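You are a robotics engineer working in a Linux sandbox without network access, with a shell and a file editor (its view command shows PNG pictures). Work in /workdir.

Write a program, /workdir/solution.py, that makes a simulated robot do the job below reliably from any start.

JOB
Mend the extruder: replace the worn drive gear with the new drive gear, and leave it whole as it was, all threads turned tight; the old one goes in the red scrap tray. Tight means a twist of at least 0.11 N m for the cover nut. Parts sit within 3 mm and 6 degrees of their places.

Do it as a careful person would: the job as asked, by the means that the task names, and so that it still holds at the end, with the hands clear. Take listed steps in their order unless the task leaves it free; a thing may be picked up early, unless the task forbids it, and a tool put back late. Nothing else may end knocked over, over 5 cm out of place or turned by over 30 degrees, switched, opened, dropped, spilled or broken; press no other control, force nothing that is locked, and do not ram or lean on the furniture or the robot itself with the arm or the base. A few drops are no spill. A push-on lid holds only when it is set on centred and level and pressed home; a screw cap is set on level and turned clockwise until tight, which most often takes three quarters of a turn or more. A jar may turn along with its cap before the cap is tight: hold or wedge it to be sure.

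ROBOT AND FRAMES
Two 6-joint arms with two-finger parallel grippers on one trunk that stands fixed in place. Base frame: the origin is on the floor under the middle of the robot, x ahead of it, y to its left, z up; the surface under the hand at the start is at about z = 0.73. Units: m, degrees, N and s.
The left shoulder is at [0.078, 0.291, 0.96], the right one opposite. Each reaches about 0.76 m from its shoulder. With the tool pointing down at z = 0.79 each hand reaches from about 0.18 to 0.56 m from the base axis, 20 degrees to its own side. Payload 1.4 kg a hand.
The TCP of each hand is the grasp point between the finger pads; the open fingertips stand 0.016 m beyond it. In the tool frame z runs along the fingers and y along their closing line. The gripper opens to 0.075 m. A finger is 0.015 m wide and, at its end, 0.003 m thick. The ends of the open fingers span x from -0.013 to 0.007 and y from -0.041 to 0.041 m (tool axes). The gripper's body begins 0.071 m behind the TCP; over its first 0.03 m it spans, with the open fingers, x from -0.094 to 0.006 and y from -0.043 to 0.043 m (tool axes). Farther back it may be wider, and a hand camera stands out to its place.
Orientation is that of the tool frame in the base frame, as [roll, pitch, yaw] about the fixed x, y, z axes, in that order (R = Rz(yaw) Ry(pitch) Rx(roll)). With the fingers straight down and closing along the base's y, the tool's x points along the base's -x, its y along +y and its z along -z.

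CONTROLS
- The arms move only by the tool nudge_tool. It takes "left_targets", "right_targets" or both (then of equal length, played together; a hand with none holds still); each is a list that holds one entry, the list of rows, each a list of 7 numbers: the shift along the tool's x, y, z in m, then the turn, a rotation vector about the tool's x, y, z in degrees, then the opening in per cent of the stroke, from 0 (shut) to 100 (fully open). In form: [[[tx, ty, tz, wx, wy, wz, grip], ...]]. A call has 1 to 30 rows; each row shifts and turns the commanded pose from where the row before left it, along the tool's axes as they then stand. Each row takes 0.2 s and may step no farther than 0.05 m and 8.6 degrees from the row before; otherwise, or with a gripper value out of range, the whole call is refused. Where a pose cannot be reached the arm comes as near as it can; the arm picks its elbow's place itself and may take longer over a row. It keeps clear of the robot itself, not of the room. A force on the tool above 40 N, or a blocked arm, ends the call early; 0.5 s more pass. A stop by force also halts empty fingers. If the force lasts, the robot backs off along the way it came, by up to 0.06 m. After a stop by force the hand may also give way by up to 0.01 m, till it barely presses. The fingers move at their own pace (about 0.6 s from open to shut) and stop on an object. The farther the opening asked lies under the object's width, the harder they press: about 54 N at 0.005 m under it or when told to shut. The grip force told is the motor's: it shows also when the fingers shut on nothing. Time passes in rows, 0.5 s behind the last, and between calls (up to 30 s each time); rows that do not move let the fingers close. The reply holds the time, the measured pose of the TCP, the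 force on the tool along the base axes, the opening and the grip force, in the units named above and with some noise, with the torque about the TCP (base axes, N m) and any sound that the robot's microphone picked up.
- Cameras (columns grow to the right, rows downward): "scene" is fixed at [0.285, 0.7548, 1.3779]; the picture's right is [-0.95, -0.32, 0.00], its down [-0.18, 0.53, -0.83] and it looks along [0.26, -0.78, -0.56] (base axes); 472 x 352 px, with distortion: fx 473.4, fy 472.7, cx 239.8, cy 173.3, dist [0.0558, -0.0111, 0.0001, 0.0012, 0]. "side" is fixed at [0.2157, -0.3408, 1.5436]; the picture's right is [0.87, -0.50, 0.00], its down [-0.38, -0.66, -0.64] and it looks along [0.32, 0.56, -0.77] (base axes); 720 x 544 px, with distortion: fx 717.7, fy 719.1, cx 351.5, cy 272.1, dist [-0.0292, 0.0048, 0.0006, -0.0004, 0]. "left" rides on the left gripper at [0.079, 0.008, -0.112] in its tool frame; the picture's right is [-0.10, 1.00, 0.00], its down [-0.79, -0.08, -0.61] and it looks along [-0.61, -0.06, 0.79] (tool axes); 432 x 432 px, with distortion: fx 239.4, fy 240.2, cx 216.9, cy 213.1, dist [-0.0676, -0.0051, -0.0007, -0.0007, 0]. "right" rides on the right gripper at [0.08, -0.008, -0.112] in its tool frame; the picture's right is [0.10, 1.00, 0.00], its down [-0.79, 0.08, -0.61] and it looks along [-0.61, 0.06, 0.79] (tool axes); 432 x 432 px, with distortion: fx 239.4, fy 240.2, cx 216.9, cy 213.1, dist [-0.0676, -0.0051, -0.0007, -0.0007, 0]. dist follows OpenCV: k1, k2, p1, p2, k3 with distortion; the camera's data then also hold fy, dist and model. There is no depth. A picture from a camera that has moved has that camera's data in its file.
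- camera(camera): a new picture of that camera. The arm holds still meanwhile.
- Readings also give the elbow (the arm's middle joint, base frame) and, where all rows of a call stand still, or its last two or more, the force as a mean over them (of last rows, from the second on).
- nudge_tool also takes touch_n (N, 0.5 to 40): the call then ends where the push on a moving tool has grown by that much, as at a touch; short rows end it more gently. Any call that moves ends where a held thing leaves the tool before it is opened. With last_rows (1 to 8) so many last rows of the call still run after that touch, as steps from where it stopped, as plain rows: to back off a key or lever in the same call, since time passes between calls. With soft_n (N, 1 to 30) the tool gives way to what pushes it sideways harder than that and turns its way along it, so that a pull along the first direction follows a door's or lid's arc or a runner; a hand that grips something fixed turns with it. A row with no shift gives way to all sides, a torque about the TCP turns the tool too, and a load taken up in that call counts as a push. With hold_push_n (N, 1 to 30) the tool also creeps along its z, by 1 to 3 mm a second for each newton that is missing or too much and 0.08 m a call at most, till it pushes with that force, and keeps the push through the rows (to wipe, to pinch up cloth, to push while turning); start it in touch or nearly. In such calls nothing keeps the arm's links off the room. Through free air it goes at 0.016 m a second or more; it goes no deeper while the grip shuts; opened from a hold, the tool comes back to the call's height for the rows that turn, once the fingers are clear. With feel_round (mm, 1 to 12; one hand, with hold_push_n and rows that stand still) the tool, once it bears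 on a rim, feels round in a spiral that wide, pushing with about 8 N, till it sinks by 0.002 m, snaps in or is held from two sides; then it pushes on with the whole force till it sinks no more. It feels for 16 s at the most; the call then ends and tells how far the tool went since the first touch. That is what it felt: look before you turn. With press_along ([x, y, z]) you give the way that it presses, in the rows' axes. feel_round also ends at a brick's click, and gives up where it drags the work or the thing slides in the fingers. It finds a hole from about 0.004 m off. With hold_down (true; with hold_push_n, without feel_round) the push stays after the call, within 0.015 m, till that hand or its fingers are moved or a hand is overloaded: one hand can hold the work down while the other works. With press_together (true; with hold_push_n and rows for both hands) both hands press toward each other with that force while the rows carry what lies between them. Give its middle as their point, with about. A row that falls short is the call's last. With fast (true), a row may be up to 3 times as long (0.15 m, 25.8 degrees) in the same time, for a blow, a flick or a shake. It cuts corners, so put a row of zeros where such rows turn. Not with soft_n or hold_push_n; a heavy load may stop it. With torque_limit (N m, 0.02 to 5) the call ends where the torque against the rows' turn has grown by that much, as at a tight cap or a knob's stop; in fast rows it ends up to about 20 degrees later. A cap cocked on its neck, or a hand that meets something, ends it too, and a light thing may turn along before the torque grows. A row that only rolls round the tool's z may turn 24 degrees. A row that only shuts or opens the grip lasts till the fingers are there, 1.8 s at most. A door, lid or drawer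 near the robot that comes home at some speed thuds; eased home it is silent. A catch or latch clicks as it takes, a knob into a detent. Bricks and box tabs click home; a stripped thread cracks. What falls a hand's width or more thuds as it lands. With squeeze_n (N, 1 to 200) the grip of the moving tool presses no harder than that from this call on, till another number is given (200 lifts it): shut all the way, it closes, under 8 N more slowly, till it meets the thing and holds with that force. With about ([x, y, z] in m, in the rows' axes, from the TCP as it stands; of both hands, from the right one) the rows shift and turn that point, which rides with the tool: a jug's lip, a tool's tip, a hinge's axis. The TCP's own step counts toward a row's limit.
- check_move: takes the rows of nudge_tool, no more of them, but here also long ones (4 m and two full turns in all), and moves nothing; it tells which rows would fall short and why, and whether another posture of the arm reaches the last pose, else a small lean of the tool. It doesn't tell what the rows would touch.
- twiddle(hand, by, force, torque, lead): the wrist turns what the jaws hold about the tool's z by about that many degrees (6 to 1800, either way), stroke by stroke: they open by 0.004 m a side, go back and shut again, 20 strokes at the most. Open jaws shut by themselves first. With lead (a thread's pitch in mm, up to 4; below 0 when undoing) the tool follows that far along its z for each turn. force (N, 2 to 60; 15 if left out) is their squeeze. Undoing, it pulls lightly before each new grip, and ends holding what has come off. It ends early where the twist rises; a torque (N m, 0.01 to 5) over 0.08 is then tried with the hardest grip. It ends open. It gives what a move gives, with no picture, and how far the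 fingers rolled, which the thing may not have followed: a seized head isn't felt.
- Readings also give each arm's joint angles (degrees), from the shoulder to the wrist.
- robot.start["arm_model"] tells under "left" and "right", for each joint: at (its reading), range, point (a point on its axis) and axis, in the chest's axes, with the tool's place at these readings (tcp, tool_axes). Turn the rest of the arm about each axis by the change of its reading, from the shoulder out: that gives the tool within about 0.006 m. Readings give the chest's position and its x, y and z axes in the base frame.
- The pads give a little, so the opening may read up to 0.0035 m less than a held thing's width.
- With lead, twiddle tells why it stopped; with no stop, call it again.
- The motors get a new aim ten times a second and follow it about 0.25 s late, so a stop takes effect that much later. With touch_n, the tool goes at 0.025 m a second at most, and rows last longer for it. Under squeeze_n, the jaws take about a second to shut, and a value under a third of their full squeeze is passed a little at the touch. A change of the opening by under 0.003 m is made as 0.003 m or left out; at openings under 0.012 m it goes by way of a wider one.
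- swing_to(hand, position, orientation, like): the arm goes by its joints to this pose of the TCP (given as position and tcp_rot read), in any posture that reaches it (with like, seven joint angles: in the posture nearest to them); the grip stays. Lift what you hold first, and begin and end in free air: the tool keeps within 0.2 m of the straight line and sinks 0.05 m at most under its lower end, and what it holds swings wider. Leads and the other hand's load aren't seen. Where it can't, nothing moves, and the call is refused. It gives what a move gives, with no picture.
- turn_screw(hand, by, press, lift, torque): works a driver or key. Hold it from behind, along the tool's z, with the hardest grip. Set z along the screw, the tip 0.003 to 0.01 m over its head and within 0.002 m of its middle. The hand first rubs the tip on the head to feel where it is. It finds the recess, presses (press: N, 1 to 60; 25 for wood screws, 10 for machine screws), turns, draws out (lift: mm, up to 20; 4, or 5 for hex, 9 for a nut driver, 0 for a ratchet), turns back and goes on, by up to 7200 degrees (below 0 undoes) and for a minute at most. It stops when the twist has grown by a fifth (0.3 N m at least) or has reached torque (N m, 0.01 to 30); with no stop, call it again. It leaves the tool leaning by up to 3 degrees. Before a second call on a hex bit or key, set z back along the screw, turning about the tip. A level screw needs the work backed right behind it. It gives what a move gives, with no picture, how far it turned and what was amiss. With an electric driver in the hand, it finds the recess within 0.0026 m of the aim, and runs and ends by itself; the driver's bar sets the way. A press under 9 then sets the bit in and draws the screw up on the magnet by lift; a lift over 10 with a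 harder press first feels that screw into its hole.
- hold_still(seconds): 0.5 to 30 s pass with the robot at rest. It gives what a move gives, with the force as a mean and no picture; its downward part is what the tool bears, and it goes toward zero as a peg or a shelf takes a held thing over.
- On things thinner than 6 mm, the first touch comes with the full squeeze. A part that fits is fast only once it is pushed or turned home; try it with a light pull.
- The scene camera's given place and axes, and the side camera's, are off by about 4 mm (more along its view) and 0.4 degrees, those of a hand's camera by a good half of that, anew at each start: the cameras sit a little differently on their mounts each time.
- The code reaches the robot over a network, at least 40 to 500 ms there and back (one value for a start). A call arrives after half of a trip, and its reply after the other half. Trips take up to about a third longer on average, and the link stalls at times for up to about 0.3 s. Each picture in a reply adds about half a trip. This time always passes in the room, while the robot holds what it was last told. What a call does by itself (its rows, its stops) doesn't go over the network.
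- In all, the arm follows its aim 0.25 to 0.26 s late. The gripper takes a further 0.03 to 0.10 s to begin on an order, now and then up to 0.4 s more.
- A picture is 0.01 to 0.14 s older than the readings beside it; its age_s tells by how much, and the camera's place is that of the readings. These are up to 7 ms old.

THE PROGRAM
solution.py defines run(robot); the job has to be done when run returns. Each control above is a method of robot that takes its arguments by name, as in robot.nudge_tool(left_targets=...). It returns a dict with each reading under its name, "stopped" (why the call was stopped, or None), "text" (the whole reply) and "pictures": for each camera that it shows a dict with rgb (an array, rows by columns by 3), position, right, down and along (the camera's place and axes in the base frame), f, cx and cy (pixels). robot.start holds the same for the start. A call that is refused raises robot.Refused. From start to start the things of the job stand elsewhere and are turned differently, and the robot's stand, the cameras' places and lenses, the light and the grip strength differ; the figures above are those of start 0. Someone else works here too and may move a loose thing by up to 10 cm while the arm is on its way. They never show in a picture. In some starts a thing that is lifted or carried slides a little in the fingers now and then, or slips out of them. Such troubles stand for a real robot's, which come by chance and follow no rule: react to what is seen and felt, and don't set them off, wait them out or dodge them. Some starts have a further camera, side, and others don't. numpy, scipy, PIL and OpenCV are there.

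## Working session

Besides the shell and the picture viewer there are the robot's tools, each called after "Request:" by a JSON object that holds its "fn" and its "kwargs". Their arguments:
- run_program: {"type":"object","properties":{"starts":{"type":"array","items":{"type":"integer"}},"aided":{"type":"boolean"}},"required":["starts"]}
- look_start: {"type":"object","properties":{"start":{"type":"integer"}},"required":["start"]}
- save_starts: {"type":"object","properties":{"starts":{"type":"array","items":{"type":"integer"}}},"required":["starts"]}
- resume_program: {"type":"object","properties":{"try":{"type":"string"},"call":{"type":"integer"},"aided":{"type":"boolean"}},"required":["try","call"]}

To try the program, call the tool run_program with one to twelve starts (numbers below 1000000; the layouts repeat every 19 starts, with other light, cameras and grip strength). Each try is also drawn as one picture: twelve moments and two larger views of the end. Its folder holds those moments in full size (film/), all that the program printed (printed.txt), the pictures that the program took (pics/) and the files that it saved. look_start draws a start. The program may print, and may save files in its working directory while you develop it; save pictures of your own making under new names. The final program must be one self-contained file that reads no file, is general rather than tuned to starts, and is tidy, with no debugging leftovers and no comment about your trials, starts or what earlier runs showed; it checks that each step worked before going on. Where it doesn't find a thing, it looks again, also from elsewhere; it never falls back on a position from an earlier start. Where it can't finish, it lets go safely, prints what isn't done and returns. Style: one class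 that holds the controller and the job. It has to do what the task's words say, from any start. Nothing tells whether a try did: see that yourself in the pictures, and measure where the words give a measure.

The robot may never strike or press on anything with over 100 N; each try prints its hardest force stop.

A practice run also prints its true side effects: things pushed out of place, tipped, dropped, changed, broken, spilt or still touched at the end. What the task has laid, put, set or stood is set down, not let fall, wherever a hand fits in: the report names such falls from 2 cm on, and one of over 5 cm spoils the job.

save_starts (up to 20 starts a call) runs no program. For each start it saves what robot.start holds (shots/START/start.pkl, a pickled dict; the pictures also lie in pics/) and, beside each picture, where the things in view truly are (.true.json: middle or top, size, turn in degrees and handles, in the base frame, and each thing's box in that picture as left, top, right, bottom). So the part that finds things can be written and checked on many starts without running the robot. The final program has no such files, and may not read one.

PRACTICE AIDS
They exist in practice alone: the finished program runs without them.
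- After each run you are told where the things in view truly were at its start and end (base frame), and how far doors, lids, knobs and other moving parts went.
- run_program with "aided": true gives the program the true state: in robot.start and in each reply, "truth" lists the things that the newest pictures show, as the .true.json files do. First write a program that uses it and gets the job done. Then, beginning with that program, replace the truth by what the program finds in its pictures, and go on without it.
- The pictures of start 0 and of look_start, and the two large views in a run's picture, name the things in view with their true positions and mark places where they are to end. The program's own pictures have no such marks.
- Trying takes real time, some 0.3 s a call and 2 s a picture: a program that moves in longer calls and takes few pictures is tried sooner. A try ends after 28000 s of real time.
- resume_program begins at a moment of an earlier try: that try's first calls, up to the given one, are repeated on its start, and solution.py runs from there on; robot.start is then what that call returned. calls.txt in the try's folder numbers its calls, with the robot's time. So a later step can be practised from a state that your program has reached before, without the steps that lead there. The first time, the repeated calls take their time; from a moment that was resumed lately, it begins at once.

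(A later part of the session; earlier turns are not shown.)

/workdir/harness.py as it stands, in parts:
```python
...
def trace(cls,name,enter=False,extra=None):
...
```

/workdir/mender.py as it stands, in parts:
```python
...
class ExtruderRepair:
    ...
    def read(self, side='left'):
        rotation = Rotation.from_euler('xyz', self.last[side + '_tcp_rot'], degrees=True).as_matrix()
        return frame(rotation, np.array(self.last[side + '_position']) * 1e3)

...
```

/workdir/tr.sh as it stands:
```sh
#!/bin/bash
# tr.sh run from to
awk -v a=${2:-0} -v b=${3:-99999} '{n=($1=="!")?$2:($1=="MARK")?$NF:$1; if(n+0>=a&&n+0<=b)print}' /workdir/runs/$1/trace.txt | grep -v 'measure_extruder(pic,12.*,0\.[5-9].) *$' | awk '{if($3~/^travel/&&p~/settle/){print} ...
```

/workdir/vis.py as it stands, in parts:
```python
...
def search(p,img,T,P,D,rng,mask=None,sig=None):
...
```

```bash
cd /workdir; sed -n 648,706p mender.py; cat harness.py; cat w1.py
```

```text
    def measure_extruder(self, picture, reach, freedom, depths=(0,)):
        """The extruder's pose in the camera's frame and the fit's quality. The cover has play, so the body counts."""
        expected = inv(picture['eye']) @ self.extruder
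        things, body, covered = picture['hand'] + picture['load'], BODY + self.path_shapes, self.cover.place == 'seat'
        gears = [drum(0, 0, -17, -1, 7.4) for part in (self.gear, self.worn) if part.place == 'seat']
        shapes, on_top = (COVER[:1] + BODY[:1], self.knobs) if covered else (body + gears, [])
        starts = [frame(place=expected[:3, 3] * depth / np.linalg.norm(expected[:3, 3])) @ expected for depth in depths]
        starts = [expected] + [self.slide_to_match(picture, pose, shapes, things + self.seated(pose, on_top), reach) for pose in starts]
        fits = (self.fit(picture, pose, shapes, things + self.seated(pose, on_top), freedom, expected) for pose in starts)
        pose, quality = max(fits, key=lambda result: result[1])
        if covered and self.path_shapes:
            things += self.seated(pose, self.parts)
            pose = self.fit(picture, pose, body, things, (0.8, 0.8, 0.03, 0.03, 0.03, 0.8), None, (3, 2.5, 2, 2), 1)[0]
        return pose, quality

    def sight(self, tilt):
        """Takes a picture, and corrects the tool's pose by where it shows the extruder, if it does: returns both."""
        self.rest = self.rest * [1, 1, 1, 0, 0, 1]
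        picture, fits, depths = self.snap(), [], (-8, -4, 0, 4, 8)
        for enough, *search in ((0.53, 12, (2, 2, 1.5, tilt, tilt, 1)), (0.45, 12, (3, 3, 3, tilt + 0.3, tilt + 0.3, 1), depths),
                                (0.4, 30, (10, 10, 10, 2, 2, 4), depths)):
            fits.append(self.measure_extruder(picture, *search))
            pose, quality = max(fits, key=lambda result: result[1])
            if quality > enough:
                picture['eye'] = self.extruder @ inv(pose)
                self.rest = np.zeros(6)
                self.rest = gap(picture['eye'] @ inv(self.mount), self.tool(picture['joints']))
                return picture, True
        return picture, False

    def look(self):
        """Corrects the tool's pose in free air."""
        if not self.sight(0.2)[1]:
            self.find_extruder()
            raise LookupError('the extruder was out of sight')

    def find_extruder(self):
        """Looks for the extruder again, from farther off."""
        for picture in self.overviews(self.extruder[:3, 3] - (70, 0, 0), 90):
            pose, quality = self.measure_extruder(picture, 100, (20, 20, 5, 1, 1, 8))
            if quality > 0.45:
                place = level(picture['eye'] @ pose)
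                if np.hypot(*gap(place, self.extruder)[:2]) > 10:
                    self.extruder = up(self.extruder[2, 3] - place[2, 3]) @ place
                return
        raise RuntimeError('the extruder is not to be found')

    def align(self, target, tolerance):
        """Goes to target(), and looks and corrects till the tool is there."""
        for _ in range(3):
            self.settle(target())
            self.look()
            error = gap(self.tool(), target())
            if np.hypot(*error[:2]) < tolerance and abs(error[2]) < 2.5:
                return

    def over_extruder(self, point, margin=0):
        return (np.abs(carry(inv(self.extruder), point)[:2]) < np.array([24, 45]) + margin).all()

"development harness: tracing, logging, checkpoints"
import pickle,os,sys,time,traceback
import numpy as np
import mender
from mender import *
np.set_printoptions(precision=1,suppress=True,linewidth=220)
class Tap:
    def __init__(s,robot): s.r=robot;s.n=0;s.start=robot.start;s.Refused=robot.Refused;s.f=open('log.pkl','wb');s.truth={};s.pending=None
    def flush(s):
        if s.pending:
            n,k,kw,r=s.pending
            r=dict(r);r['pictures']={c:{a:b for a,b in p.items() if a not in ('edges',*COLOURS)} for c,p in r.get('pictures',{}).items()}
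            pickle.dump((n,k,kw,r),s.f);s.f.flush();s.pending=None
    def __getattr__(s,k):
        f=getattr(s.r,k)
        def g(**kw):
            s.flush();r=f(**kw);s.n+=1;s.pending=(s.n,k,kw,r)
            if k=='camera': s.truth=r.get('truth') or []
            odd=[l for l in r['text'].split('\n') if l and not l.startswith(('left_','right_','chest','clock','left joints','right joints','truth'))]
            if k!='camera' and (odd or r['stopped']): print('      !',s.n,r['stopped'],' | '.join(odd)[:300])
            return r
        return g
def short(j,x):
    if isinstance(x,SimpleNamespace): return getattr(x,'name','tray')
    if isinstance(x,dict): return 'pic'
    if isinstance(x,np.ndarray) and x.shape==(4,4):
        T=x if j.extruder is None or x[2,3]<400 else inv(j.extruder)@x
        return '<%.1f %.1f %.1f y%.0f t%.0f>'%(*T[:3,3],yaw_of(T),min(tilt_of(T),180-tilt_of(T)))
    if isinstance(x,(tuple,list)): return '('+','.join(short(j,y) for y in x[:6])+')'
    if isinstance(x,(float,np.floating)): return '%.2f'%x
    if callable(x): return 'fn'
    return str(x)
DEPTH=[0]
def state(j):
    r=j.last;s=short(j,j.tool())+' w%.1f g%.0f'%(r['left_width']*1e3,r['left_gripper_force'])+' F'+str(np.array(r['left_ft_force']))+' Mz%.2f'%r['left_moment'][2]
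    if j.holding:
        p=j.holding;s+=' part'+short(j,j.tool()@p.held)+' held'+str(p.held[:3,3])+' q%.2f'%p.quality
    return s
NAMES={'feed wheel':'feed wheel','cover':'extruder cover','worn gear':'worn drive gear','new gear':'new drive gear'}
def true_of(j,part):
    T=j.robot.truth;body=[t for t in T if t['name']=='extruder body']
    c=[t for t in T if t['name']==NAMES.get(part.name,'cover nut') and 'centre' in t]
    if not c: return ''
    me=(j.tool()@part.held if part.place=='hand' else part.pose if part.pose is not None else np.eye(4))[:3,3]
    t=min(c,key=lambda t:np.linalg.norm(np.array(t['centre'])*1e3-me))
    return ' TRUE %s y%.0f t%.0f'%(np.array(t['centre'])*1e3,t['yaw'],t['tilt'])+(' body %s t%.0f'%(np.array(body[0]['centre'])*1e3,body[0]['tilt']) if body else '')
def trace(cls,name,enter=False,extra=None):
    f=getattr(cls,name)
    def g(j,*a,**k):
        head=lambda:'%4d %4.0f '%(j.robot.n,j.last['clock'])+' '*DEPTH[0]+name+'('+','.join(short(j,x) for x in a if not isinstance(x,list))+')'
        if enter: print(head())
        DEPTH[0]+=1
        try: r=f(j,*a,**k)
        finally: DEPTH[0]-=1
        if not enter or r is not None and not callable(r): print(head(),'->',short(j,r) if r is not None else '',extra(j,a,r) if extra else '')
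        return r
    setattr(cls,name,g)
def mark(j,name):
    st={k:v for k,v in j.__dict__.items() if k!='robot'};st['_n']=j.robot.n;pickle.dump(st,open(f'ck_{j.robot.n}.pkl','wb'));print('MARK',name,'call',j.robot.n)
def checkpoint(cls,name):
    f=getattr(cls,name)
    def g(j,part,*a):
        mark(j,name+' '+short(j,part));return f(j,part,*a)
    setattr(cls,name,g)
def note(j,a,r):
    p=a[0];p.setdefault('fits',[]).append(('extruder',r,j.path_shapes,[(q.name,q.place) for q in j.parts]));return ''
def note_load(j,a,r):
    a[0].setdefault('fits',[]).append(('load',inv(j.mount)@a[1].held,a[1].shapes,a[1].quality));return 'held'+str(a[1].held[:3,3])+' raw'+str((j.mount@[f for f in a[0]['fits'] if f[0]=='raw'][-1][1])[:3,3])+' q%.2f'%a[1].quality
def note_loose(j,a,r):
    if a[1].pose is None: return 'q%.2f'%a[1].quality
    a[0].setdefault('fits',[]).append(('loose',inv(a[0]['eye'])@a[1].pose,a[1].shapes,a[1].quality));return str(carry(a[1].pose,a[1].shapes[0][1]))+short(j,a[1].pose)+' q%.2f'%a[1].quality+true_of(j,a[1])
def note_fit(f):
    def g(j,picture,*a,**k):
        r=f(j,picture,*a,**k);picture.setdefault('fits',[]).append(('raw',r[0],a[1].shapes,r[1]));return r
    return g
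def instrument(X):
    X.fit_part=note_fit(X.fit_part)
    S=lambda j,a,r:state(j)
    for n in('survey','set_on','take_off','scrap','put_on','calibrate','park','fetch','pick_up','tip_over','unscrew','lift_off','offer','drive_home','catch_thread','screw_down','tighten','pull','set_down','let_go','reach_seat','find','inspect','press_home','slide_home','withdraw','find_extruder'):
        if hasattr(X,n): trace(X,n,True)
    for n in('travel','settle','glide','stroke','close_on'): trace(X,n,extra=S)
    trace(X,'sight',extra=lambda j,a,r:state(j)+' rest'+str(j.rest*[1,1,1,57.3,57.3,57.3])+(true_of(j,j.holding) if j.holding else ''))
    trace(X,'measure_extruder',extra=note);trace(X,'follow_load',extra=note_load);trace(X,'measure_loose',extra=note_loose)
    trace(X,'spot_tray',extra=lambda j,a,r:(str(r.pose[:3,3])+str(r.half*2)) if r else '')
    trace(X,'rescale',extra=lambda j,a,r:'size %.2f'%a[0].shapes[0][2][0])
    for n in('upside_down','spot_extruder','spot_coloured','spot_steel','sees_scrap'): trace(X,n)
    trace(X,'choose_spot',extra=lambda j,a,r:str(a[1].spot)+' E'+str(j.extruder[:3,3])+' lean%d'%j.lean+' off'+str(np.degrees(j.offsets))+str(j.fingers[:3,3]))
    f=X.do
    def do(j,step,part):
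        mark(j,step+' '+short(j,part));return f(j,step,part)
    X.do=do
def upgrade(j):
    for p in j.parts:
        if not hasattr(p,'mirages'): p.mirages=[];p.doubted=False
    if not hasattr(j,'lean'): j.lean=20;j.knobs=[*j.nuts,j.wheel]
    for p in j.nuts:
        if len(p.shapes)==1: p.shapes=NUT
    if len(j.cover.shapes)==1: j.cover.shapes=j.cover.shapes+COVER[1:]
def go(robot,resume=None,main=None):
    out=sys.stdout;sys.stdout=open('trace.txt','w',buffering=1)
    X=ExtruderRepair;instrument(X);t=Tap(robot)
    if resume is None: j=X(t);print('mount',gap(j.mount,j.given_mount)*[1,1,1,57.3,57.3,57.3])
    else:
        j=X.__new__(X);st=pickle.load(open('/workdir/runs/'+resume,'rb'));j.__dict__.update(st);j.robot=t;t.n=st['_n'];upgrade(j)
    try: (main or X.run)(j)
    except Exception: traceback.print_exc(file=sys.stdout)
    t.flush();print('cpu',time.process_time(),'clock',j.last['clock']);sys.stdout=out
    print(''.join(l for l in open('trace.txt') if l.startswith(('Trying','Stopped','The ','Traceback','cpu'))))
import sys
from lg import *
run=sys.argv[1];a,b=int(sys.argv[2]),int(sys.argv[3])
for n,k,kw,r in log(run):
    if a<=n<=b and k!='camera':
        T=r.get('truth') or []
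        s=' | '.join('%s %s y%.0f t%.0f'%(t['name'][-4:],np.array(t['centre'])*1e3,t['yaw'],t['tilt']) for t in T if t['name'] in('cover nut','extruder body') and 'centre' in t)
        print(n,k[:3],'M',r['left_moment'],'F',r['left_ft_force'],s)
```

```bash
cd /workdir; W=230 ./tr.sh 035_start37 155 242 | sed -f F.sed
```

```text
 155 441 follow_load(pic,new gear) -> held[ 8.2 0. 25.5] raw[ 7.8 -0. 26.2] q0.93
 155 441 sight(0.20) -> (pic,True) <-1.0 1.0 52.4 y-90 t22> w13.4 g55  part<-1.3 -0.9 25.7 y-22 t1> held[ 8.2 0. 25.5] q0.93  TRUE [524. 79. 834.] y135 t1 
 156 445 settle(<0.1 2.0 54.2 y-90 t22>) -> True <-0.9 1.8 52.8 y-90 t22> w13.4 g55  part<-1.1 -0.2 26.1 y-21 t0> held[ 8.2 0. 25.5] q0.93
 157 445 follow_load(pic,new gear) -> held[ 8.1 0. 25.6] raw[ 7.9 -0. 26.1] q0.95
 157 445 sight(0.20) -> (pic,True) <-1.0 0.8 52.2 y-90 t22> w13.4 g55  part<-1.2 -1.3 25.4 y-11 t0> held[ 8.1 0. 25.6] q0.95  TRUE [524. 80. 835.] y136 t1 
 158 448 settle(<0.1 2.1 54.3 y-90 t22>) -> True <-0.6 2.3 52.9 y-90 t22> w13.4 g54  part<-0.8 0.1 26.1 y-11 t0> held[ 8.1 0. 25.6] q0.95
 159 448 follow_load(pic,new gear) -> held[ 8.2 0. 25.6] raw[ 8.4 0. 25.3] q0.89
 159 448 sight(0.20) -> (pic,True) <-0.6 3.4 53.4 y-90 t22> w13.4 g54  part<-0.7 1.3 26.6 y1 t0> held[ 8.2 0. 25.6] q0.89  TRUE [525. 81. 835.] y136 t1 
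 160 453 glide(<0.1 2.0 42.3 y-90 t22>,1.50,1.00) -> <-0.2 2.5 38.6 y-90 t22> w13.4 g55  part<-0.2 0.5 11.8 y1 t0> held[ 8.2 0. 25.6] q0.89
 160 453 drive_home(new gear,-90)
 161 453 follow_load(pic,new gear) -> held[ 8. -0.1 25.7] raw[ 7.5 -0.2 26.7] q0.86
 161 453 sight(1) -> (pic,True) <0.2 2.4 38.5 y-90 t22> w13.4 g55  part<-0.3 0.1 11.7 y-2 t1> held[ 8. -0.1 25.7] q0.86  TRUE [525. 80. 820.] y135 t0 
 161 453 slide_home(new gear,-90)
 162 459 glide(<0.2 2.3 9.9 y-90 t22>,2,1.50) -> <0.4 2.6 8.9 y-90 t22> w13.4 g55  part<0.2 0.3 -18.0 y-2 t0> held[ 8. -0.1 25.7] q0.86
 163 459 follow_load(pic,new gear) -> held[ 8.1 -0.1 25.8] raw[ 7. -0.4 26.7] q0.58
 163 459 sight(1) -> (pic,True) <0.5 2.0 9.4 y-90 t22> w13.4 g55  part<0.1 -0.3 -17.6 y5 t1> held[ 8.1 -0.1 25.8] q0.58  TRUE [525. 80. 791.] y135 t1 
 163 459 slide_home(new gear,-90) -> True 
 163 459 drive_home(new gear,-90) -> True 
 163 459 let_go(seat,10)
MARK put_on cover call 164
 164 462 put_on(cover)
 164 462 set_on(cover)
 164 462 fetch(cover)
 164 462 pick_up(cover,[490.5 199.3 759.4],[-13.5 166.5])
 165 468 travel(<-41.2 120.2 -19.2 y-14 t22>,62) -> <-40.9 120.3 -18.7 y-14 t22> w62.4 g0 
 166 468 measure_loose(pic,cover,24,0.10) -> True [491. 200. 745.4]<-36.9 119.9 -65.1 y76 t1> q0.99 TRUE [486. 199. 743.] y-14 t0 
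 166 468 upside_down(pic,cover) -> False 
 167 473 settle(<-41.0 120.9 -47.4 y-14 t23>) -> True <-41.4 120.8 -47.5 y-14 t23> w62.4 g0 
 168 473 measure_loose(pic,cover,8,0.10) -> True [491.5 200. 745.3]<-36.4 120.0 -65.3 y76 t1> q1.00 TRUE [486. 199. 743.] y-14 t0 
 168 473 upside_down(pic,cover) -> False 
 169 475 close_on(cover,<-36.4 120.0 -65.3 y76 t1>) -> <-39.8 120.9 -46.6 y-14 t23> w43.0 g54 
 170 475 measure_loose(pic,cover,6,0.10) -> True [491.4 199.8 745.7]<-36.4 119.8 -64.9 y76 t1> q1.00 TRUE [486. 199. 743.] y-14 t0 
 170 475 offer(cover,-90,0)
 171 482 travel(<0.4 3.1 61.9 y-90 t22>) -> <1.3 2.0 64.9 y-90 t22> w43.0 g54  part<1.0 -1.2 46.5 y-0 t0> held[ 4.1 -0.4 18.2] q1.00
 172 482 follow_load(pic,cover) -> held[ 4.6 -0.1 18.1] raw[ 4.8 -0.1 17.9] q0.92
 172 482 sight(0.20) -> (pic,True) <1.5 4.4 66.1 y-91 t22> w43.0 g54  part<1.5 1.8 47.6 y-1 t0> held[ 4.6 -0.1 18.1] q0.92  TRUE [527. 80. 851.] y-90 t1 
 173 486 settle(<0.1 2.7 46.0 y-90 t23>) -> True <0.5 2.5 47.3 y-90 t22> w43.0 g54  part<0.4 -0.1 28.8 y0 t0> held[ 4.6 -0.1 18.1] q0.92
 174 486 follow_load(pic,cover) -> held[ 4.6 -0.1 18. ] raw[ 4.8 -0.1 17.8] q0.88
 174 486 sight(0.20) -> (pic,True) <0.3 2.1 46.6 y-90 t22> w43.0 g54  part<0.1 -0.5 28.1 y-0 t0> held[ 4.6 -0.1 18. ] q0.88  TRUE [525. 78. 833.] y-89 t1 
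 175 490 glide(<0.1 2.6 33.9 y-90 t23>,1.50,1.00) -> <-0.3 3.6 28.3 y-90 t22> w43.0 g54  part<-0.5 1.1 9.9 y-0 t1> held[ 4.6 -0.1 18. ] q0.88
 175 490 drive_home(cover,-90)
 176 490 follow_load(pic,cover) -> held[ 4.7 -0.1 17.9] raw[ 4.8 -0.1 17.7] q0.89
 176 490 sight(1) -> (pic,True) <-0.8 4.1 27.9 y-91 t22> w43.0 g54  part<-0.9 1.6 9.6 y-1 t0> held[ 4.7 -0.1 17.9] q0.89  TRUE [524. 80. 814.] y-89 t1 
 176 490 slide_home(cover,-90)
 177 494 glide(<0.1 2.6 18.4 y-90 t22>,2,1.50) -> <-0.1 3.6 18.7 y-90 t22> w43.0 g54  part<-0.2 1.0 0.4 y0 t0> held[ 4.7 -0.1 17.9] q0.89
 178 494 follow_load(pic,cover) -> held[ 4.6 -0.1 17.9] raw[ 4.7 -0.1 17.9] q0.82
 178 494 sight(1) -> (pic,True) <0.8 5.8 21.5 y-90 t22> w43.0 g54  part<0.8 3.5 3.2 y0 t1> held[ 4.6 -0.1 17.9] q0.82  TRUE [525. 80. 805.] y-89 t1 
 179 500 glide(<0.2 2.5 45.8 y-90 t22>,3) -> <-0.8 3.9 42.8 y-90 t22> w43.0 g54  part<-1.0 1.4 24.5 y0 t0> held[ 4.6 -0.1 17.9] q0.82
 179 500 slide_home(cover,-90) -> False 
 179 500 drive_home(cover,-90) -> False 
 179 500 offer(cover,-90,1)
 180 503 settle(<0.2 2.5 45.8 y-90 t22>) -> True <-0.1 2.8 46.8 y-90 t22> w43.0 g54  part<-0.3 0.3 28.5 y-0 t0> held[ 4.6 -0.1 17.9] q0.82
 181 503 follow_load(pic,cover) -> held[ 4.7 -0.1 17.9] raw[ 4.8 -0.1 17.7] q0.90
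 181 503 sight(0.20) -> (pic,True) <0.2 3.1 46.7 y-90 t22> w43.0 g54  part<0.1 0.6 28.4 y-0 t0> held[ 4.7 -0.1 17.9] q0.90  TRUE [525. 79. 833.] y-89 t1 
 182 507 glide(<0.1 2.5 37.8 y-90 t23>,2) -> <-0.3 3.1 37.6 y-90 t22> w43.0 g53  part<-0.4 0.6 19.3 y0 t0> held[ 4.7 -0.1 17.9] q0.90
 184 517 glide(<0.1 2.5 33.8 y-90 t23>,1.50,1.00) -> <2.6 2.2 39.4 y-90 t23> w43.0 g53  part<2.8 -0.4 21.1 y0 t1> held[ 4.7 -0.1 17.9] q0.90
 184 517 drive_home(cover,-90)
 185 517 follow_load(pic,cover) -> held[ 4.7 -0.1 17.9] raw[ 4.7 -0.1 17.8] q0.89
 185 517 sight(1) -> (pic,True) <3.5 2.0 39.2 y-90 t22> w43.0 g53  part<3.5 -0.4 20.9 y-0 t0> held[ 4.7 -0.1 17.9] q0.89  TRUE [528. 79. 826.] y-89 t0 
 185 517 rescale(cover,-0.63) -> size 21.92
 185 517 drive_home(cover,-90) -> False 
 185 517 offer(cover,-90,2)
 186 521 settle(<0.1 2.0 45.5 y-90 t22>) -> True <-0.3 2.8 44.2 y-90 t22> w43.0 g54  part<-0.3 0.8 26.3 y0 t0> held[ 5. -0.1 17.4] q0.89
 187 521 follow_load(pic,cover) -> held[ 5. -0.1 17.3] raw[ 5.1 -0. 17.2] q0.89
 187 521 sight(0.20) -> (pic,True) <-0.5 2.5 43.1 y-90 t22> w43.0 g54  part<-0.6 0.5 25.2 y-0 t0> held[ 5. -0.1 17.3] q0.89  TRUE [525. 79. 830.] y-89 t1 
 188 524 glide(<0.1 2.0 37.4 y-90 t22>,2) -> <-1.2 2.5 34.9 y-90 t22> w43.0 g54  part<-1.3 0.6 17.0 y0 t0> held[ 5. -0.1 17.3] q0.89
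 190 533 glide(<0.1 2.0 33.4 y-90 t22>,1.50,1.00) -> <-1.0 3.6 27.0 y-90 t22> w43.0 g54  part<-1.2 1.8 9.1 y0 t1> held[ 5. -0.1 17.3] q0.89
 190 533 drive_home(cover,-90)
 191 533 follow_load(pic,cover) -> held[ 5.4 -0.1 18.7] raw[ 5.4 -0.1 18.7] q0.84
 191 533 sight(1) -> (pic,True) <-1.2 4.8 27.7 y-90 t22> w43.0 g54  part<-1.3 2.6 8.3 y-0 t0> held[ 5.4 -0.1 18.7] q0.84  TRUE [524. 81. 813.] y-89 t1 
 191 533 slide_home(cover,-90)
 192 537 glide(<0.2 2.0 19.4 y-90 t22>,2,1.50) -> <-0.7 2.2 18.4 y-90 t22> w43.0 g54  part<-1.0 0.2 -1.0 y0 t0> held[ 5.4 -0.1 18.7] q0.84
 193 537 follow_load(pic,cover) -> held[ 5.4 -0.1 18.7] raw[ 5.4 -0.1 18.7] q0.79
 193 537 sight(1) -> (pic,True) <0.7 5.8 23.7 y-89 t21> w43.0 g54  part<0.7 4.0 4.2 y0 t1> held[ 5.4 -0.1 18.7] q0.79  TRUE [525. 80. 805.] y-89 t1 
 194 542 glide(<0.2 2.0 46.9 y-90 t22>,3) -> <0.1 3.4 46.0 y-90 t22> w43.0 g54  part<-0.1 1.4 26.6 y0 t0> held[ 5.4 -0.1 18.7] q0.79
 194 542 slide_home(cover,-90) -> False 
 194 542 drive_home(cover,-90) -> False 
 194 542 offer(cover,-90,3)
 195 546 settle(<0.2 2.0 46.9 y-90 t22>) -> True <-0.4 1.8 45.5 y-90 t22> w43.0 g54  part<-0.6 -0.2 26.1 y0 t0> held[ 5.4 -0.1 18.7] q0.79
 196 546 follow_load(pic,cover) -> held[ 5.4 -0.1 18.7] raw[ 5.5 -0.1 18.6] q0.86
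 196 546 sight(0.20) -> (pic,True) <-0.5 1.2 45.2 y-90 t22> w43.0 g54  part<-0.8 -0.8 25.8 y-0 t0> held[ 5.4 -0.1 18.7] q0.86  TRUE [525. 78. 831.] y-89 t1 
 197 549 glide(<0.1 1.9 38.9 y-90 t22>,2) -> <-0.6 2.3 36.0 y-90 t22> w43.0 g54  part<-0.8 0.4 16.6 y0 t0> held[ 5.4 -0.1 18.7] q0.86
 199 558 glide(<0.1 1.9 34.9 y-90 t22>,1.50,1.00) -> <-0.8 2.5 31.3 y-90 t22> w43.0 g53  part<-1.0 0.6 11.9 y0 t1> held[ 5.4 -0.1 18.7] q0.86
 199 558 drive_home(cover,-90)
 200 558 follow_load(pic,cover) -> held[ 5.4 -0.1 18.7] raw[ 5.5 -0.1 18.6] q0.87
 200 558 sight(1) -> (pic,True) <-0.5 2.4 30.9 y-90 t21> w43.0 g53  part<-0.9 0.7 11.6 y-0 t1> held[ 5.4 -0.1 18.7] q0.87  TRUE [524. 80. 817.] y-89 t1 
 200 558 slide_home(cover,-90)
 201 562 glide(<0.1 1.9 19.4 y-90 t22>,2,1.50) -> <0.1 2.1 18.8 y-90 t22> w43.0 g54  part<-0.1 0.0 -0.5 y-0 t0> held[ 5.4 -0.1 18.7] q0.87
 202 562 follow_load(pic,cover) -> held[ 5.4 -0.1 18.7] raw[ 5.4 -0.1 18.7] q0.76
 202 562 sight(1) -> (pic,True) <1.1 5.5 24.0 y-90 t21> w43.0 g54  part<1.2 3.8 4.6 y0 t1> held[ 5.4 -0.1 18.7] q0.76  TRUE [525. 80. 805.] y-89 t1 
 203 568 glide(<0.2 1.9 46.9 y-90 t22>,3) -> <1.1 2.3 47.6 y-90 t22> w43.0 g54  part<0.9 0.4 28.3 y0 t0> held[ 5.4 -0.1 18.7] q0.76
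 203 568 slide_home(cover,-90) -> False 
 203 568 drive_home(cover,-90) -> False 
 203 568 offer(cover,-90,4)
 204 571 settle(<0.2 1.9 46.9 y-90 t22>) -> True <1.2 2.0 47.9 y-90 t22> w43.0 g53  part<1.0 0.0 28.5 y0 t0> held[ 5.4 -0.1 18.7] q0.76
 205 571 follow_load(pic,cover) -> held[ 5.5 -0.1 18.7] raw[ 5.5 -0.1 18.7] q0.87
 205 571 sight(0.20) -> (pic,True) <1.5 2.1 47.7 y-90 t22> w43.0 g53  part<1.4 0.2 28.4 y-0 t0> held[ 5.5 -0.1 18.7] q0.87  TRUE [526. 79. 834.] y-89 t1 
 206 575 settle(<0.1 1.9 46.9 y-90 t22>) -> True <-1.5 3.1 42.3 y-90 t22> w43.0 g54  part<-1.7 1.3 23.0 y-0 t0> held[ 5.5 -0.1 18.7] q0.87
 207 575 follow_load(pic,cover) -> held[ 5.5 -0.1 18.7] raw[ 5.5 -0.1 18.7] q0.86
 207 575 sight(0.20) -> (pic,True) <-1.8 3.4 42.2 y-90 t22> w43.0 g54  part<-2.0 1.5 22.9 y0 t0> held[ 5.5 -0.1 18.7] q0.86  TRUE [524. 80. 828.] y-89 t1 
 208 579 settle(<0.2 1.9 46.9 y-90 t22>) -> True <0.9 2.0 48.3 y-90 t22> w43.0 g54  part<0.8 0.1 29.0 y0 t0> held[ 5.5 -0.1 18.7] q0.86
 209 579 follow_load(pic,cover) -> held[ 5.5 -0.1 18.7] raw[ 5.5 -0.1 18.7] q0.86
 209 579 sight(0.20) -> (pic,True) <1.3 2.0 48.4 y-90 t22> w43.0 g54  part<1.2 0.1 29.0 y0 t0> held[ 5.5 -0.1 18.7] q0.86  TRUE [527. 79. 835.] y-88 t1 
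 210 582 glide(<0.1 1.9 38.9 y-90 t22>,2) -> <-0.2 2.4 38.3 y-90 t22> w43.0 g53  part<-0.3 0.5 19.0 y0 t0> held[ 5.5 -0.1 18.7] q0.86
 212 592 glide(<0.1 1.9 34.9 y-90 t22>,1.50,1.00) -> <-0.7 3.1 31.0 y-90 t22> w43.0 g53  part<-1.0 1.3 11.7 y-0 t0> held[ 5.5 -0.1 18.7] q0.86
 212 592 drive_home(cover,-90)
 213 592 follow_load(pic,cover) -> held[ 5.4 -0.1 18.7] raw[ 5.4 -0.1 18.7] q0.86
 213 592 sight(1) -> (pic,True) <-0.2 2.5 30.3 y-90 t21> w43.0 g53  part<-0.8 1.0 10.9 y0 t2> held[ 5.4 -0.1 18.7] q0.86  TRUE [524. 80. 818.] y-89 t1 
 213 592 slide_home(cover,-90)
 214 596 glide(<0.1 1.9 19.4 y-90 t22>,2,1.50) -> <-0.4 2.2 18.9 y-90 t22> w43.0 g54  part<-0.5 0.4 -0.5 y0 t0> held[ 5.4 -0.1 18.7] q0.86
 215 596 follow_load(pic,cover) -> held[ 5.4 -0.1 18.7] raw[ 5.4 -0.1 18.7] q0.83
 215 596 sight(1) -> (pic,True) <0.6 5.6 23.8 y-89 t21> w43.0 g54  part<0.8 4.1 4.4 y1 t2> held[ 5.4 -0.1 18.7] q0.83  TRUE [525. 80. 805.] y-89 t1 
 216 601 glide(<0.2 1.9 46.9 y-90 t22>,3) -> <-0.2 2.5 46.7 y-90 t22> w43.0 g53  part<-0.4 0.5 27.4 y-0 t0> held[ 5.4 -0.1 18.7] q0.83
 216 601 slide_home(cover,-90) -> False 
 216 601 drive_home(cover,-90) -> False 
 216 601 offer(cover,-90,5)
 217 604 settle(<0.2 1.9 46.9 y-90 t22>) -> True <-0.4 2.0 44.1 y-90 t22> w43.0 g54  part<-0.6 0.1 24.7 y0 t0> held[ 5.4 -0.1 18.7] q0.83
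 218 604 follow_load(pic,cover) -> held[ 5.5 -0.1 18.7] raw[ 5.5 -0.1 18.6] q0.85
 218 604 sight(0.20) -> (pic,True) <-0.6 2.6 43.9 y-90 t22> w43.0 g54  part<-0.7 0.7 24.6 y0 t0> held[ 5.5 -0.1 18.7] q0.85  TRUE [525. 79. 830.] y-89 t1 
 219 608 settle(<0.1 1.9 46.9 y-90 t22>) -> True <-0.3 2.6 46.7 y-90 t22> w43.0 g54  part<-0.5 0.7 27.4 y0 t0> held[ 5.5 -0.1 18.7] q0.85
 220 608 follow_load(pic,cover) -> held[ 5.5 -0.1 18.7] raw[ 5.5 -0.1 18.6] q0.86
 220 608 sight(0.20) -> (pic,True) <-0.3 1.9 46.9 y-90 t22> w43.0 g54  part<-0.5 0.0 27.5 y0 t0> held[ 5.5 -0.1 18.7] q0.86  TRUE [525. 78. 833.] y-89 t1 
 221 612 glide(<0.1 1.9 38.9 y-90 t22>,2) -> <1.9 1.6 39.7 y-90 t22> w43.0 g54  part<1.9 -0.4 20.4 y0 t1> held[ 5.5 -0.1 18.7] q0.86
 223 621 glide(<0.1 1.9 34.9 y-90 t22>,1.50,1.00) -> <-0.6 3.3 29.5 y-90 t22> w43.0 g54  part<-0.9 1.5 10.1 y0 t0> held[ 5.5 -0.1 18.7] q0.86
 223 621 drive_home(cover,-90)
 224 621 follow_load(pic,cover) -> held[ 5.4 -0.1 18.7] raw[ 5.4 -0.1 18.7] q0.87
 224 621 sight(1) -> (pic,True) <0.1 2.5 28.6 y-90 t21> w43.0 g54  part<-0.5 1.1 9.3 y-0 t2> held[ 5.4 -0.1 18.7] q0.87  TRUE [524. 80. 816.] y-89 t1 
 224 621 slide_home(cover,-90)
 225 625 glide(<0.1 1.9 19.4 y-90 t22>,2,1.50) -> <-0.7 3.0 18.1 y-90 t22> w43.0 g54  part<-0.8 1.1 -1.3 y0 t0> held[ 5.4 -0.1 18.7] q0.87
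 226 625 follow_load(pic,cover) -> held[ 5.4 -0.1 18.7] raw[ 5.4 -0.1 18.7] q0.83
 226 625 sight(1) -> (pic,True) <0.2 6.1 22.8 y-89 t21> w43.0 g54  part<0.4 4.5 3.4 y1 t1> held[ 5.4 -0.1 18.7] q0.83  TRUE [525. 80. 805.] y-89 t1 
 227 630 glide(<0.2 1.9 46.8 y-90 t22>,3) -> <0.3 2.2 45.6 y-90 t22> w43.0 g53  part<0.2 0.3 26.3 y0 t0> held[ 5.4 -0.1 18.7] q0.83
 227 630 slide_home(cover,-90) -> False 
 227 630 drive_home(cover,-90) -> False 
 227 630 offer(cover,-90,6)
 228 634 settle(<0.2 1.9 46.8 y-90 t22>) -> True <1.1 1.8 47.9 y-90 t22> w43.0 g53  part<1.0 -0.1 28.6 y0 t0> held[ 5.4 -0.1 18.7] q0.83
 229 634 follow_load(pic,cover) -> held[ 5.4 -0.1 18.7] raw[ 5.5 -0.1 18.6] q0.87
 229 634 sight(0.20) -> (pic,True) <1.2 1.7 48.0 y-90 t22> w43.0 g53  part<1.1 -0.2 28.6 y0 t0> held[ 5.4 -0.1 18.7] q0.87  TRUE [526. 78. 834.] y-89 t1 
 230 638 glide(<0.1 1.8 38.9 y-90 t22>,2) -> <0.8 2.1 38.7 y-90 t22> w43.0 g53  part<0.7 0.3 19.3 y0 t0> held[ 5.4 -0.1 18.7] q0.87
 232 647 glide(<0.1 1.8 34.9 y-90 t22>,1.50,1.00) -> <-0.4 3.5 31.2 y-90 t21> w43.0 g54  part<-0.6 1.7 11.9 y0 t0> held[ 5.4 -0.1 18.7] q0.87
 232 647 drive_home(cover,-90)
 233 647 follow_load(pic,cover) -> held[ 5.4 -0.1 18.7] raw[ 5.4 -0.1 18.7] q0.87
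 233 647 sight(1) -> (pic,True) <-0.1 2.9 30.7 y-90 t21> w43.0 g54  part<-0.5 1.5 11.3 y0 t1> held[ 5.4 -0.1 18.7] q0.87  TRUE [524. 80. 817.] y-89 t1 
 233 647 slide_home(cover,-90)
 234 652 glide(<0.1 1.8 19.4 y-90 t22>,2,1.50) -> <-0.7 2.4 18.7 y-90 t21> w43.0 g54  part<-0.8 0.6 -0.7 y-0 t0> held[ 5.4 -0.1 18.7] q0.87
 235 652 follow_load(pic,cover) -> held[ 5.4 -0.1 18.7] raw[ 5.4 -0.1 18.7] q0.83
 235 652 sight(1) -> (pic,True) <0.1 2.6 18.5 y-90 t21> w43.0 g54  part<-0.4 0.9 -0.9 y0 t1> held[ 5.4 -0.1 18.7] q0.83  TRUE [525. 80. 805.] y-89 t1 
 235 652 slide_home(cover,-90) -> True 
 235 652 drive_home(cover,-90) -> True 
 235 652 let_go(seat,10)
MARK put_on cover nut 1 call 236
 236 654 put_on(cover nut 1)
 236 654 set_on(cover nut 1)
 236 654 fetch(cover nut 1)
 236 654 pick_up(cover nut 1,[474.3 5.5 766.7],None)
 238 663 travel(<-57.4 -76.9 -11.9 y39 t22>,41) -> <-56.1 -77.2 -9.6 y40 t22> w41.0 g0 
 239 663 measure_loose(pic,cover nut 1,24,0.10) -> True [473.9 5.6 755.4]<-54.8 -74.3 -59.8 y6 t0> q0.64 TRUE [471. 7. 746.] y-34 t0 
 239 663 upside_down(pic,cover nut 1) -> False 
 240 667 settle(<-57.8 -76.8 -39.9 y39 t22>) -> True <-57.2 -77.0 -38.9 y39 t22> w41.0 g0 
 241 667 measure_loose(pic,cover nut 1,8,0.10) -> True [474.3 5.9 755.4]<-54.4 -74.1 -59.8 y6 t0> q0.73 TRUE [471. 7. 746.] y-34 t0 
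 241 667 upside_down(pic,cover nut 1) -> False 
 242 669 close_on(cover nut 1,<-54.4 -74.1 -59.8 y6 t0>) -> <-57.5 -76.6 -38.9 y39 t22> w21.1 g54 
```

```bash
cd /workdir; for r in 035_start37 035_start14 035_start34 035_start36; do echo == $r; grep -A6 'slide_home(cover,-\?90)$' runs/$r/trace.txt | grep -E 'glide\(.*1.50|measure_ex|sight' | sed -f F.sed | sed 's/  */ /g' | cut -c1-200; done
```

```text
== 035_start37
 177 494 glide(<0.1 2.6 18.4 y-90 t22>,2,1.50) -> <-0.1 3.6 18.7 y-90 t22> w43.0 g54 part<-0.2 1.0 0.4 y0 t0> held[ 4.7 -0.1 17.9] q0.89
 178 494 measure_extruder(pic,12,(2,2,1.50,1,1,1)) -> (<0.2 -20.1 145.4 y169 t61>,0.50) 
 178 494 measure_extruder(pic,12,(3,3,3,1.30,1.30,1),(-8,-4,0,4,8)) -> (<-0.4 -22.3 150.5 y170 t60>,0.67) 
 178 494 sight(1) -> (pic,True) <0.8 5.8 21.5 y-90 t22> w43.0 g54 part<0.8 3.5 3.2 y0 t1> held[ 4.6 -0.1 17.9] q0.82 TRUE [525. 80. 805.] y-89 t1 
 192 537 glide(<0.2 2.0 19.4 y-90 t22>,2,1.50) -> <-0.7 2.2 18.4 y-90 t22> w43.0 g54 part<-1.0 0.2 -1.0 y0 t0> held[ 5.4 -0.1 18.7] q0.84
 193 537 measure_extruder(pic,12,(2,2,1.50,1,1,1)) -> (<0.1 -21.1 145.9 y170 t60>,0.52) 
 193 537 measure_extruder(pic,12,(3,3,3,1.30,1.30,1),(-8,-4,0,4,8)) -> (<-0.4 -23.6 151.6 y171 t59>,0.70) 
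 193 537 sight(1) -> (pic,True) <0.7 5.8 23.7 y-89 t21> w43.0 g54 part<0.7 4.0 4.2 y0 t1> held[ 5.4 -0.1 18.7] q0.79 TRUE [525. 80. 805.] y-89 t1 
 201 562 glide(<0.1 1.9 19.4 y-90 t22>,2,1.50) -> <0.1 2.1 18.8 y-90 t22> w43.0 g54 part<-0.1 0.0 -0.5 y-0 t0> held[ 5.4 -0.1 18.7] q0.87
 202 562 measure_extruder(pic,12,(2,2,1.50,1,1,1)) -> (<-0.1 -21.5 145.9 y170 t61>,0.51) 
 202 562 measure_extruder(pic,12,(3,3,3,1.30,1.30,1),(-8,-4,0,4,8)) -> (<-0.7 -24.0 151.7 y170 t59>,0.71) 
 202 562 sight(1) -> (pic,True) <1.1 5.5 24.0 y-90 t21> w43.0 g54 part<1.2 3.8 4.6 y0 t1> held[ 5.4 -0.1 18.7] q0.76 TRUE [525. 80. 805.] y-89 t1 
 214 596 glide(<0.1 1.9 19.4 y-90 t22>,2,1.50) -> <-0.4 2.2 18.9 y-90 t22> w43.0 g54 part<-0.5 0.4 -0.5 y0 t0> held[ 5.4 -0.1 18.7] q0.86
 215 596 measure_extruder(pic,12,(2,2,1.50,1,1,1)) -> (<0.3 -21.5 146.7 y171 t60>,0.51) 
 215 596 measure_extruder(pic,12,(3,3,3,1.30,1.30,1),(-8,-4,0,4,8)) -> (<-0.4 -23.6 151.9 y172 t58>,0.72) 
 215 596 sight(1) -> (pic,True) <0.6 5.6 23.8 y-89 t21> w43.0 g54 part<0.8 4.1 4.4 y1 t2> held[ 5.4 -0.1 18.7] q0.83 TRUE [525. 80. 805.] y-89 t1 
 225 625 glide(<0.1 1.9 19.4 y-90 t22>,2,1.50) -> <-0.7 3.0 18.1 y-90 t22> w43.0 g54 part<-0.8 1.1 -1.3 y0 t0> held[ 5.4 -0.1 18.7] q0.87
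 226 625 measure_extruder(pic,12,(2,2,1.50,1,1,1)) -> (<0.4 -20.7 146.2 y170 t60>,0.52) 
 226 625 measure_extruder(pic,12,(3,3,3,1.30,1.30,1),(-8,-4,0,4,8)) -> (<-0.2 -23.1 151.8 y171 t59>,0.73) 
 226 625 sight(1) -> (pic,True) <0.2 6.1 22.8 y-89 t21> w43.0 g54 part<0.4 4.5 3.4 y1 t1> held[ 5.4 -0.1 18.7] q0.83 TRUE [525. 80. 805.] y-89 t1 
 234 652 glide(<0.1 1.8 19.4 y-90 t22>,2,1.50) -> <-0.7 2.4 18.7 y-90 t21> w43.0 g54 part<-0.8 0.6 -0.7 y-0 t0> held[ 5.4 -0.1 18.7] q0.87
 235 652 measure_extruder(pic,12,(2,2,1.50,1,1,1)) -> (<0.2 -21.1 146.4 y171 t59>,0.59) 
 235 652 sight(1) -> (pic,True) <0.1 2.6 18.5 y-90 t21> w43.0 g54 part<-0.4 0.9 -0.9 y0 t1> held[ 5.4 -0.1 18.7] q0.83 TRUE [525. 80. 805.] y-89 t1 
== 035_start14
 181 490 glide(<0.1 4.4 17.4 y-90 t22>,2,1.50) -> <-0.6 4.6 16.9 y-90 t22> w43.2 g55 part<-0.7 0.2 -0.5 y0 t0> held[ 2.4 -0.1 17.8] q0.84
 182 490 measure_extruder(pic,12,(2,2,1.50,1,1,1)) -> (<-2.2 -16.5 154.7 y170 t60>,0.48) 
 182 490 measure_extruder(pic,12,(3,3,3,1.30,1.30,1),(-8,-4,0,4,8)) -> (<-2.7 -17.9 158.6 y171 t59>,0.56) 
 182 490 sight(1) -> (pic,True) <0.6 7.3 21.4 y-90 t21> w43.2 g55 part<0.6 3.0 3.9 y0 t0> held[ 2.4 -0.1 17.8] q0.79 TRUE [525. 80. 805.] y-89 t1 
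 190 515 glide(<0.1 4.3 17.4 y-90 t22>,2,1.50) -> <-0.5 5.2 17.0 y-90 t21> w43.2 g55 part<-0.6 0.9 -0.4 y-0 t0> held[ 2.4 -0.1 17.8] q0.83
 191 515 measure_extruder(pic,12,(2,2,1.50,1,1,1)) -> (<-1.8 -16.5 155.0 y170 t60>,0.50) 
 191 515 measure_extruder(pic,12,(3,3,3,1.30,1.30,1),(-8,-4,0,4,8)) -> (<-2.2 -17.8 159.0 y170 t58>,0.60) 
 191 515 sight(1) -> (pic,True) <0.1 7.3 21.6 y-90 t21> w43.2 g55 part<0.2 3.3 4.1 y0 t1> held[ 2.4 -0.1 17.8] q0.81 TRUE [525. 80. 805.] y-89 t1 
 199 540 glide(<0.0 4.4 17.4 y-90 t22>,2,1.50) -> <-0.4 4.6 17.2 y-90 t22> w43.2 g55 part<-0.5 0.2 -0.2 y-0 t0> held[ 2.4 -0.1 17.8] q0.85
 200 540 measure_extruder(pic,12,(2,2,1.50,1,1,1)) -> (<-2.0 -16.4 154.4 y170 t60>,0.49) 
 200 540 measure_extruder(pic,12,(3,3,3,1.30,1.30,1),(-8,-4,0,4,8)) -> (<-2.4 -17.7 158.1 y171 t59>,0.57) 
 200 540 sight(1) -> (pic,True) <0.2 6.8 20.9 y-90 t21> w43.2 g55 part<0.4 2.6 3.5 y0 t1> held[ 2.3 -0.1 17.8] q0.85 TRUE [525. 80. 805.] y-89 t0 
 208 565 glide(<0.1 4.2 17.5 y-90 t21>,2,1.50) -> <-0.7 4.6 17.7 y-90 t21> w43.2 g55 part<-0.9 0.3 0.2 y0 t0> held[ 2.4 -0.1 17.8] q0.87
 209 565 measure_extruder(pic,12,(2,2,1.50,1,1,1)) -> (<-1.5 -15.8 153.4 y170 t60>,0.49) 
 209 565 measure_extruder(pic,12,(3,3,3,1.30,1.30,1),(-8,-4,0,4,8)) -> (<-2.1 -17.8 159.4 y170 t58>,0.57) 
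 209 565 sight(1) -> (pic,True) <-0.1 7.3 21.8 y-90 t20> w43.2 g55 part<-0.1 3.4 4.3 y0 t1> held[ 2.3 -0.2 17.8] q0.83 TRUE [524. 80. 805.] y-89 t1 
 217 590 glide(<0.1 4.2 17.5 y-90 t21>,2,1.50) -> <-0.1 4.9 17.2 y-90 t21> w43.2 g55 part<-0.3 0.6 -0.3 y0 t0> held[ 2.4 -0.2 17.8] q0.86
 218 590 measure_extruder(pic,12,(2,2,1.50,1,1,1)) -> (<-2.1 -15.7 154.1 y171 t60>,0.49) 
 218 590 measure_extruder(pic,12,(3,3,3,1.30,1.30,1),(-8,-4,0,4,8)) -> (<-2.7 -17.4 159.1 y172 t58>,0.60) 
 218 590 sight(1) -> (pic,True) <0.5 7.4 21.3 y-89 t20> w43.2 g55 part<0.7 3.4 3.8 y1 t1> held[ 2.3 -0.1 17.8] q0.82 TRUE [525. 81. 805.] y-88 t1 
 226 615 glide(<0.1 4.2 17.5 y-90 t21>,2,1.50) -> <-0.9 5.0 17.2 y-90 t21> w43.2 g55 part<-1.0 0.8 -0.3 y-0 t0> held[ 2.4 -0.1 17.8] q0.86
 227 615 measure_extruder(pic,12,(2,2,1.50,1,1,1)) -> (<-1.4 -15.7 153.9 y170 t60>,0.47) 
 227 615 measure_extruder(pic,12,(3,3,3,1.30,1.30,1),(-8,-4,0,4,8)) -> (<-1.3 -16.2 154.7 y170 t60>,0.49) 
 227 615 sight(1) -> (pic,True) <-0.1 5.2 18.3 y-90 t22> w43.2 g55 part<-0.5 0.5 1.0 y-0 t2> held[ 2.3 -0.1 17.8] q0.82 TRUE [524. 81. 805.] y-89 t1 
== 035_start34
 194 523 glide(<0.1 2.3 16.8 y-90 t20>,2,1.50) -> <0.8 2.6 34.7 y-90 t21> w43.1 g51 part<0.8 0.1 17.9 y0 t1> held[ 3.7 -0.1 16.5] q0.88
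 195 523 measure_extruder(pic,12,(2,2,1.50,1,1,1)) -> (<-1.6 -33.3 159.5 y171 t59>,0.77) 
 195 523 sight(1) -> (pic,True) <1.1 3.7 35.1 y-90 t21> w43.1 g51 part<1.2 1.3 18.4 y0 t1> held[ 3.7 -0. 16.5] q0.87 TRUE [526. 83. 826.] y-89 t2 
 203 546 glide(<0.1 2.3 16.7 y-90 t20>,2,1.50) -> <0.0 2.2 15.1 y-90 t20> w43.1 g51 part<-0.2 -0.0 -1.6 y0 t0> held[ 3.7 -0. 16.5] q0.87
 204 546 measure_extruder(pic,12,(2,2,1.50,1,1,1)) -> (<0.4 -17.0 147.9 y170 t57>,0.59) 
 204 546 sight(1) -> (pic,True) <0.1 1.9 15.5 y-90 t19> w43.1 g51 part<-0.2 0.1 -1.3 y-0 t1> held[ 3.7 -0.1 16.5] q0.84 TRUE [524. 81. 805.] y-89 t1 
== 035_start36
 171 495 glide(<0.1 2.1 21.3 y-90 t20>,2,1.50) -> <-0.8 2.9 20.3 y-90 t20> w42.9 g44 part<-0.9 0.9 -1.1 y0 t0> held[ 5.3 0.1 20.8] q0.91
 172 495 measure_extruder(pic,12,(2,2,1.50,1,1,1)) -> (<-0.1 -19.2 150.6 y172 t58>,0.52) 
 172 495 measure_extruder(pic,12,(3,3,3,1.30,1.30,1),(-8,-4,0,4,8)) -> (<-0.7 -21.7 156.3 y172 t57>,0.72) 
 172 495 sight(1) -> (pic,True) <0.2 5.4 25.2 y-89 t19> w42.9 g44 part<0.5 3.7 3.9 y0 t1> held[ 5.3 0. 20.7] q0.83 TRUE [525. 81. 805.] y-89 t1 
 182 525 glide(<0.1 2.1 21.3 y-90 t20>,2,1.50) -> <-0.4 2.3 20.2 y-90 t20> w42.9 g44 part<-0.6 0.3 -1.1 y-0 t0> held[ 5.3 0.1 20.8] q0.91
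 183 525 measure_extruder(pic,12,(2,2,1.50,1,1,1)) -> (<-0.1 -19.9 149.6 y171 t57>,0.56) 
 183 525 sight(1) -> (pic,True) <-0.0 1.1 19.9 y-90 t20> w42.9 g44 part<-0.5 -0.9 -1.5 y-0 t1> held[ 5.3 0. 20.8] q0.86 TRUE [525. 79. 805.] y-89 t1 
```

```bash
cd /workdir; cat > x1.py <<'E'
import glob,re
rows=[]
for f in sorted(glob.glob('runs/03[0-9]_*/trace.txt')):
    L=open(f).read().split('\n')
    for i,l in enumerate(L):
        m=re.search(r'slide_home\((cover|new gear),-?\d+\)$',l)
        if m:
            felt=seen=true=None
            for k in L[i+1:i+9]:
                p=re.search(r'part<(\S+) (\S+) (\S+) ',k)
                if 'glide' in k and felt is None and p: felt=float(p[3])
                if 'sight' in k and seen is None and p:
                    seen=float(p[3]);t=re.search(r'TRUE \[\s*(\S+)\s+(\S+)\s+(\S+)\]',k);true=float(t[3])-(804.5 if m[1]=='cover' else 791) if t else None
            rows.append((f[5:-10],m[1],felt,seen,true))
for k in('cover','new gear'):
    print(k,' '.join('%s/%s/%s'%r[2:] for r in rows if r[1]==k))
E
python3 x1.py
```

```text
cover -0.2/-0.6/0.5 -0.2/0.4/0.5 -1.1/-0.8/0.5 -1.8/-1.7/0.5 -0.5/-1.6/0.5 -1.5/-1.5/0.5 -1.7/-1.3/0.5 -1.9/-1.5/0.5 -1.9/-1.8/0.5 -2.1/-1.1/0.5 -2.5/-2.2/0.5 -0.8/-0.9/0.5 -1.4/-1.3/0.5 0.3/-1.0/0.5 -1.3/-1.9/0.5 -2.1/-1.7/0.5 16.7/18.1/21.5 -2.1/-0.8/1.5 -2.2/-1.4/0.5 -4.0/-3.1/0.5 -1.9/-1.9/0.5 -2.0/-1.4/0.5 -2.2/-1.5/0.5 -0.5/3.9/0.5 -0.4/4.1/0.5 -0.2/3.5/0.5 0.2/4.3/0.5 -0.3/3.8/0.5 -0.3/1.0/0.5 3.9/1.9/0.5 -1.9/-1.0/0.5 -1.8/-1.9/0.5 -1.6/-1.6/0.5 -2.0/-2.3/0.5 -1.1/-0.9/0.5 -1.9/-1.4/0.5 -1.6/-1.4/0.5 17.9/18.4/21.5 -1.6/-1.3/0.5 -1.1/3.9/0.5 -1.1/-1.5/0.5 0.4/3.2/0.5 -1.0/4.2/0.5 -0.5/4.6/0.5 -0.5/4.4/0.5 -1.3/3.4/0.5 -0.7/-0.9/0.5
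new gear -17.5/-17.2/0.0 -18.5/-17.5/0.0 -17.7/-17.4/0.0 -18.0/-17.8/0.0 -17.7/-17.5/0.0 -18.0/-17.6/0.0 -17.7/-17.2/0.0 -17.6/-17.6/0.0 -18.1/-16.8/0.0 -18.6/-17.4/0.0 -15.6/-17.2/0.0 -17.0/-17.4/0.0 -17.7/-17.5/0.0 -18.2/-17.7/0.0 -17.9/-17.2/0.0 -18.7/-19.1/0.0 -17.1/-17.5/0.0 -17.7/-18.0/0.0 -17.6/-17.2/0.0 -17.7/-17.4/0.0 -16.6/-16.6/0.0 -17.6/-17.2/0.0 -18.0/-17.8/0.0 -16.5/-17.7/0.0 -17.8/-16.9/0.0 -17.2/-16.8/0.0 -17.8/-17.5/0.0 -18.7/-17.5/0.0 -17.7/-17.8/0.0 -18.4/-18.2/0.0 -17.5/-17.5/0.0 -16.9/-17.6/0.0 -17.7/-17.2/0.0 -18.4/-18.5/0.0 -18.0/-17.6/0.0
```

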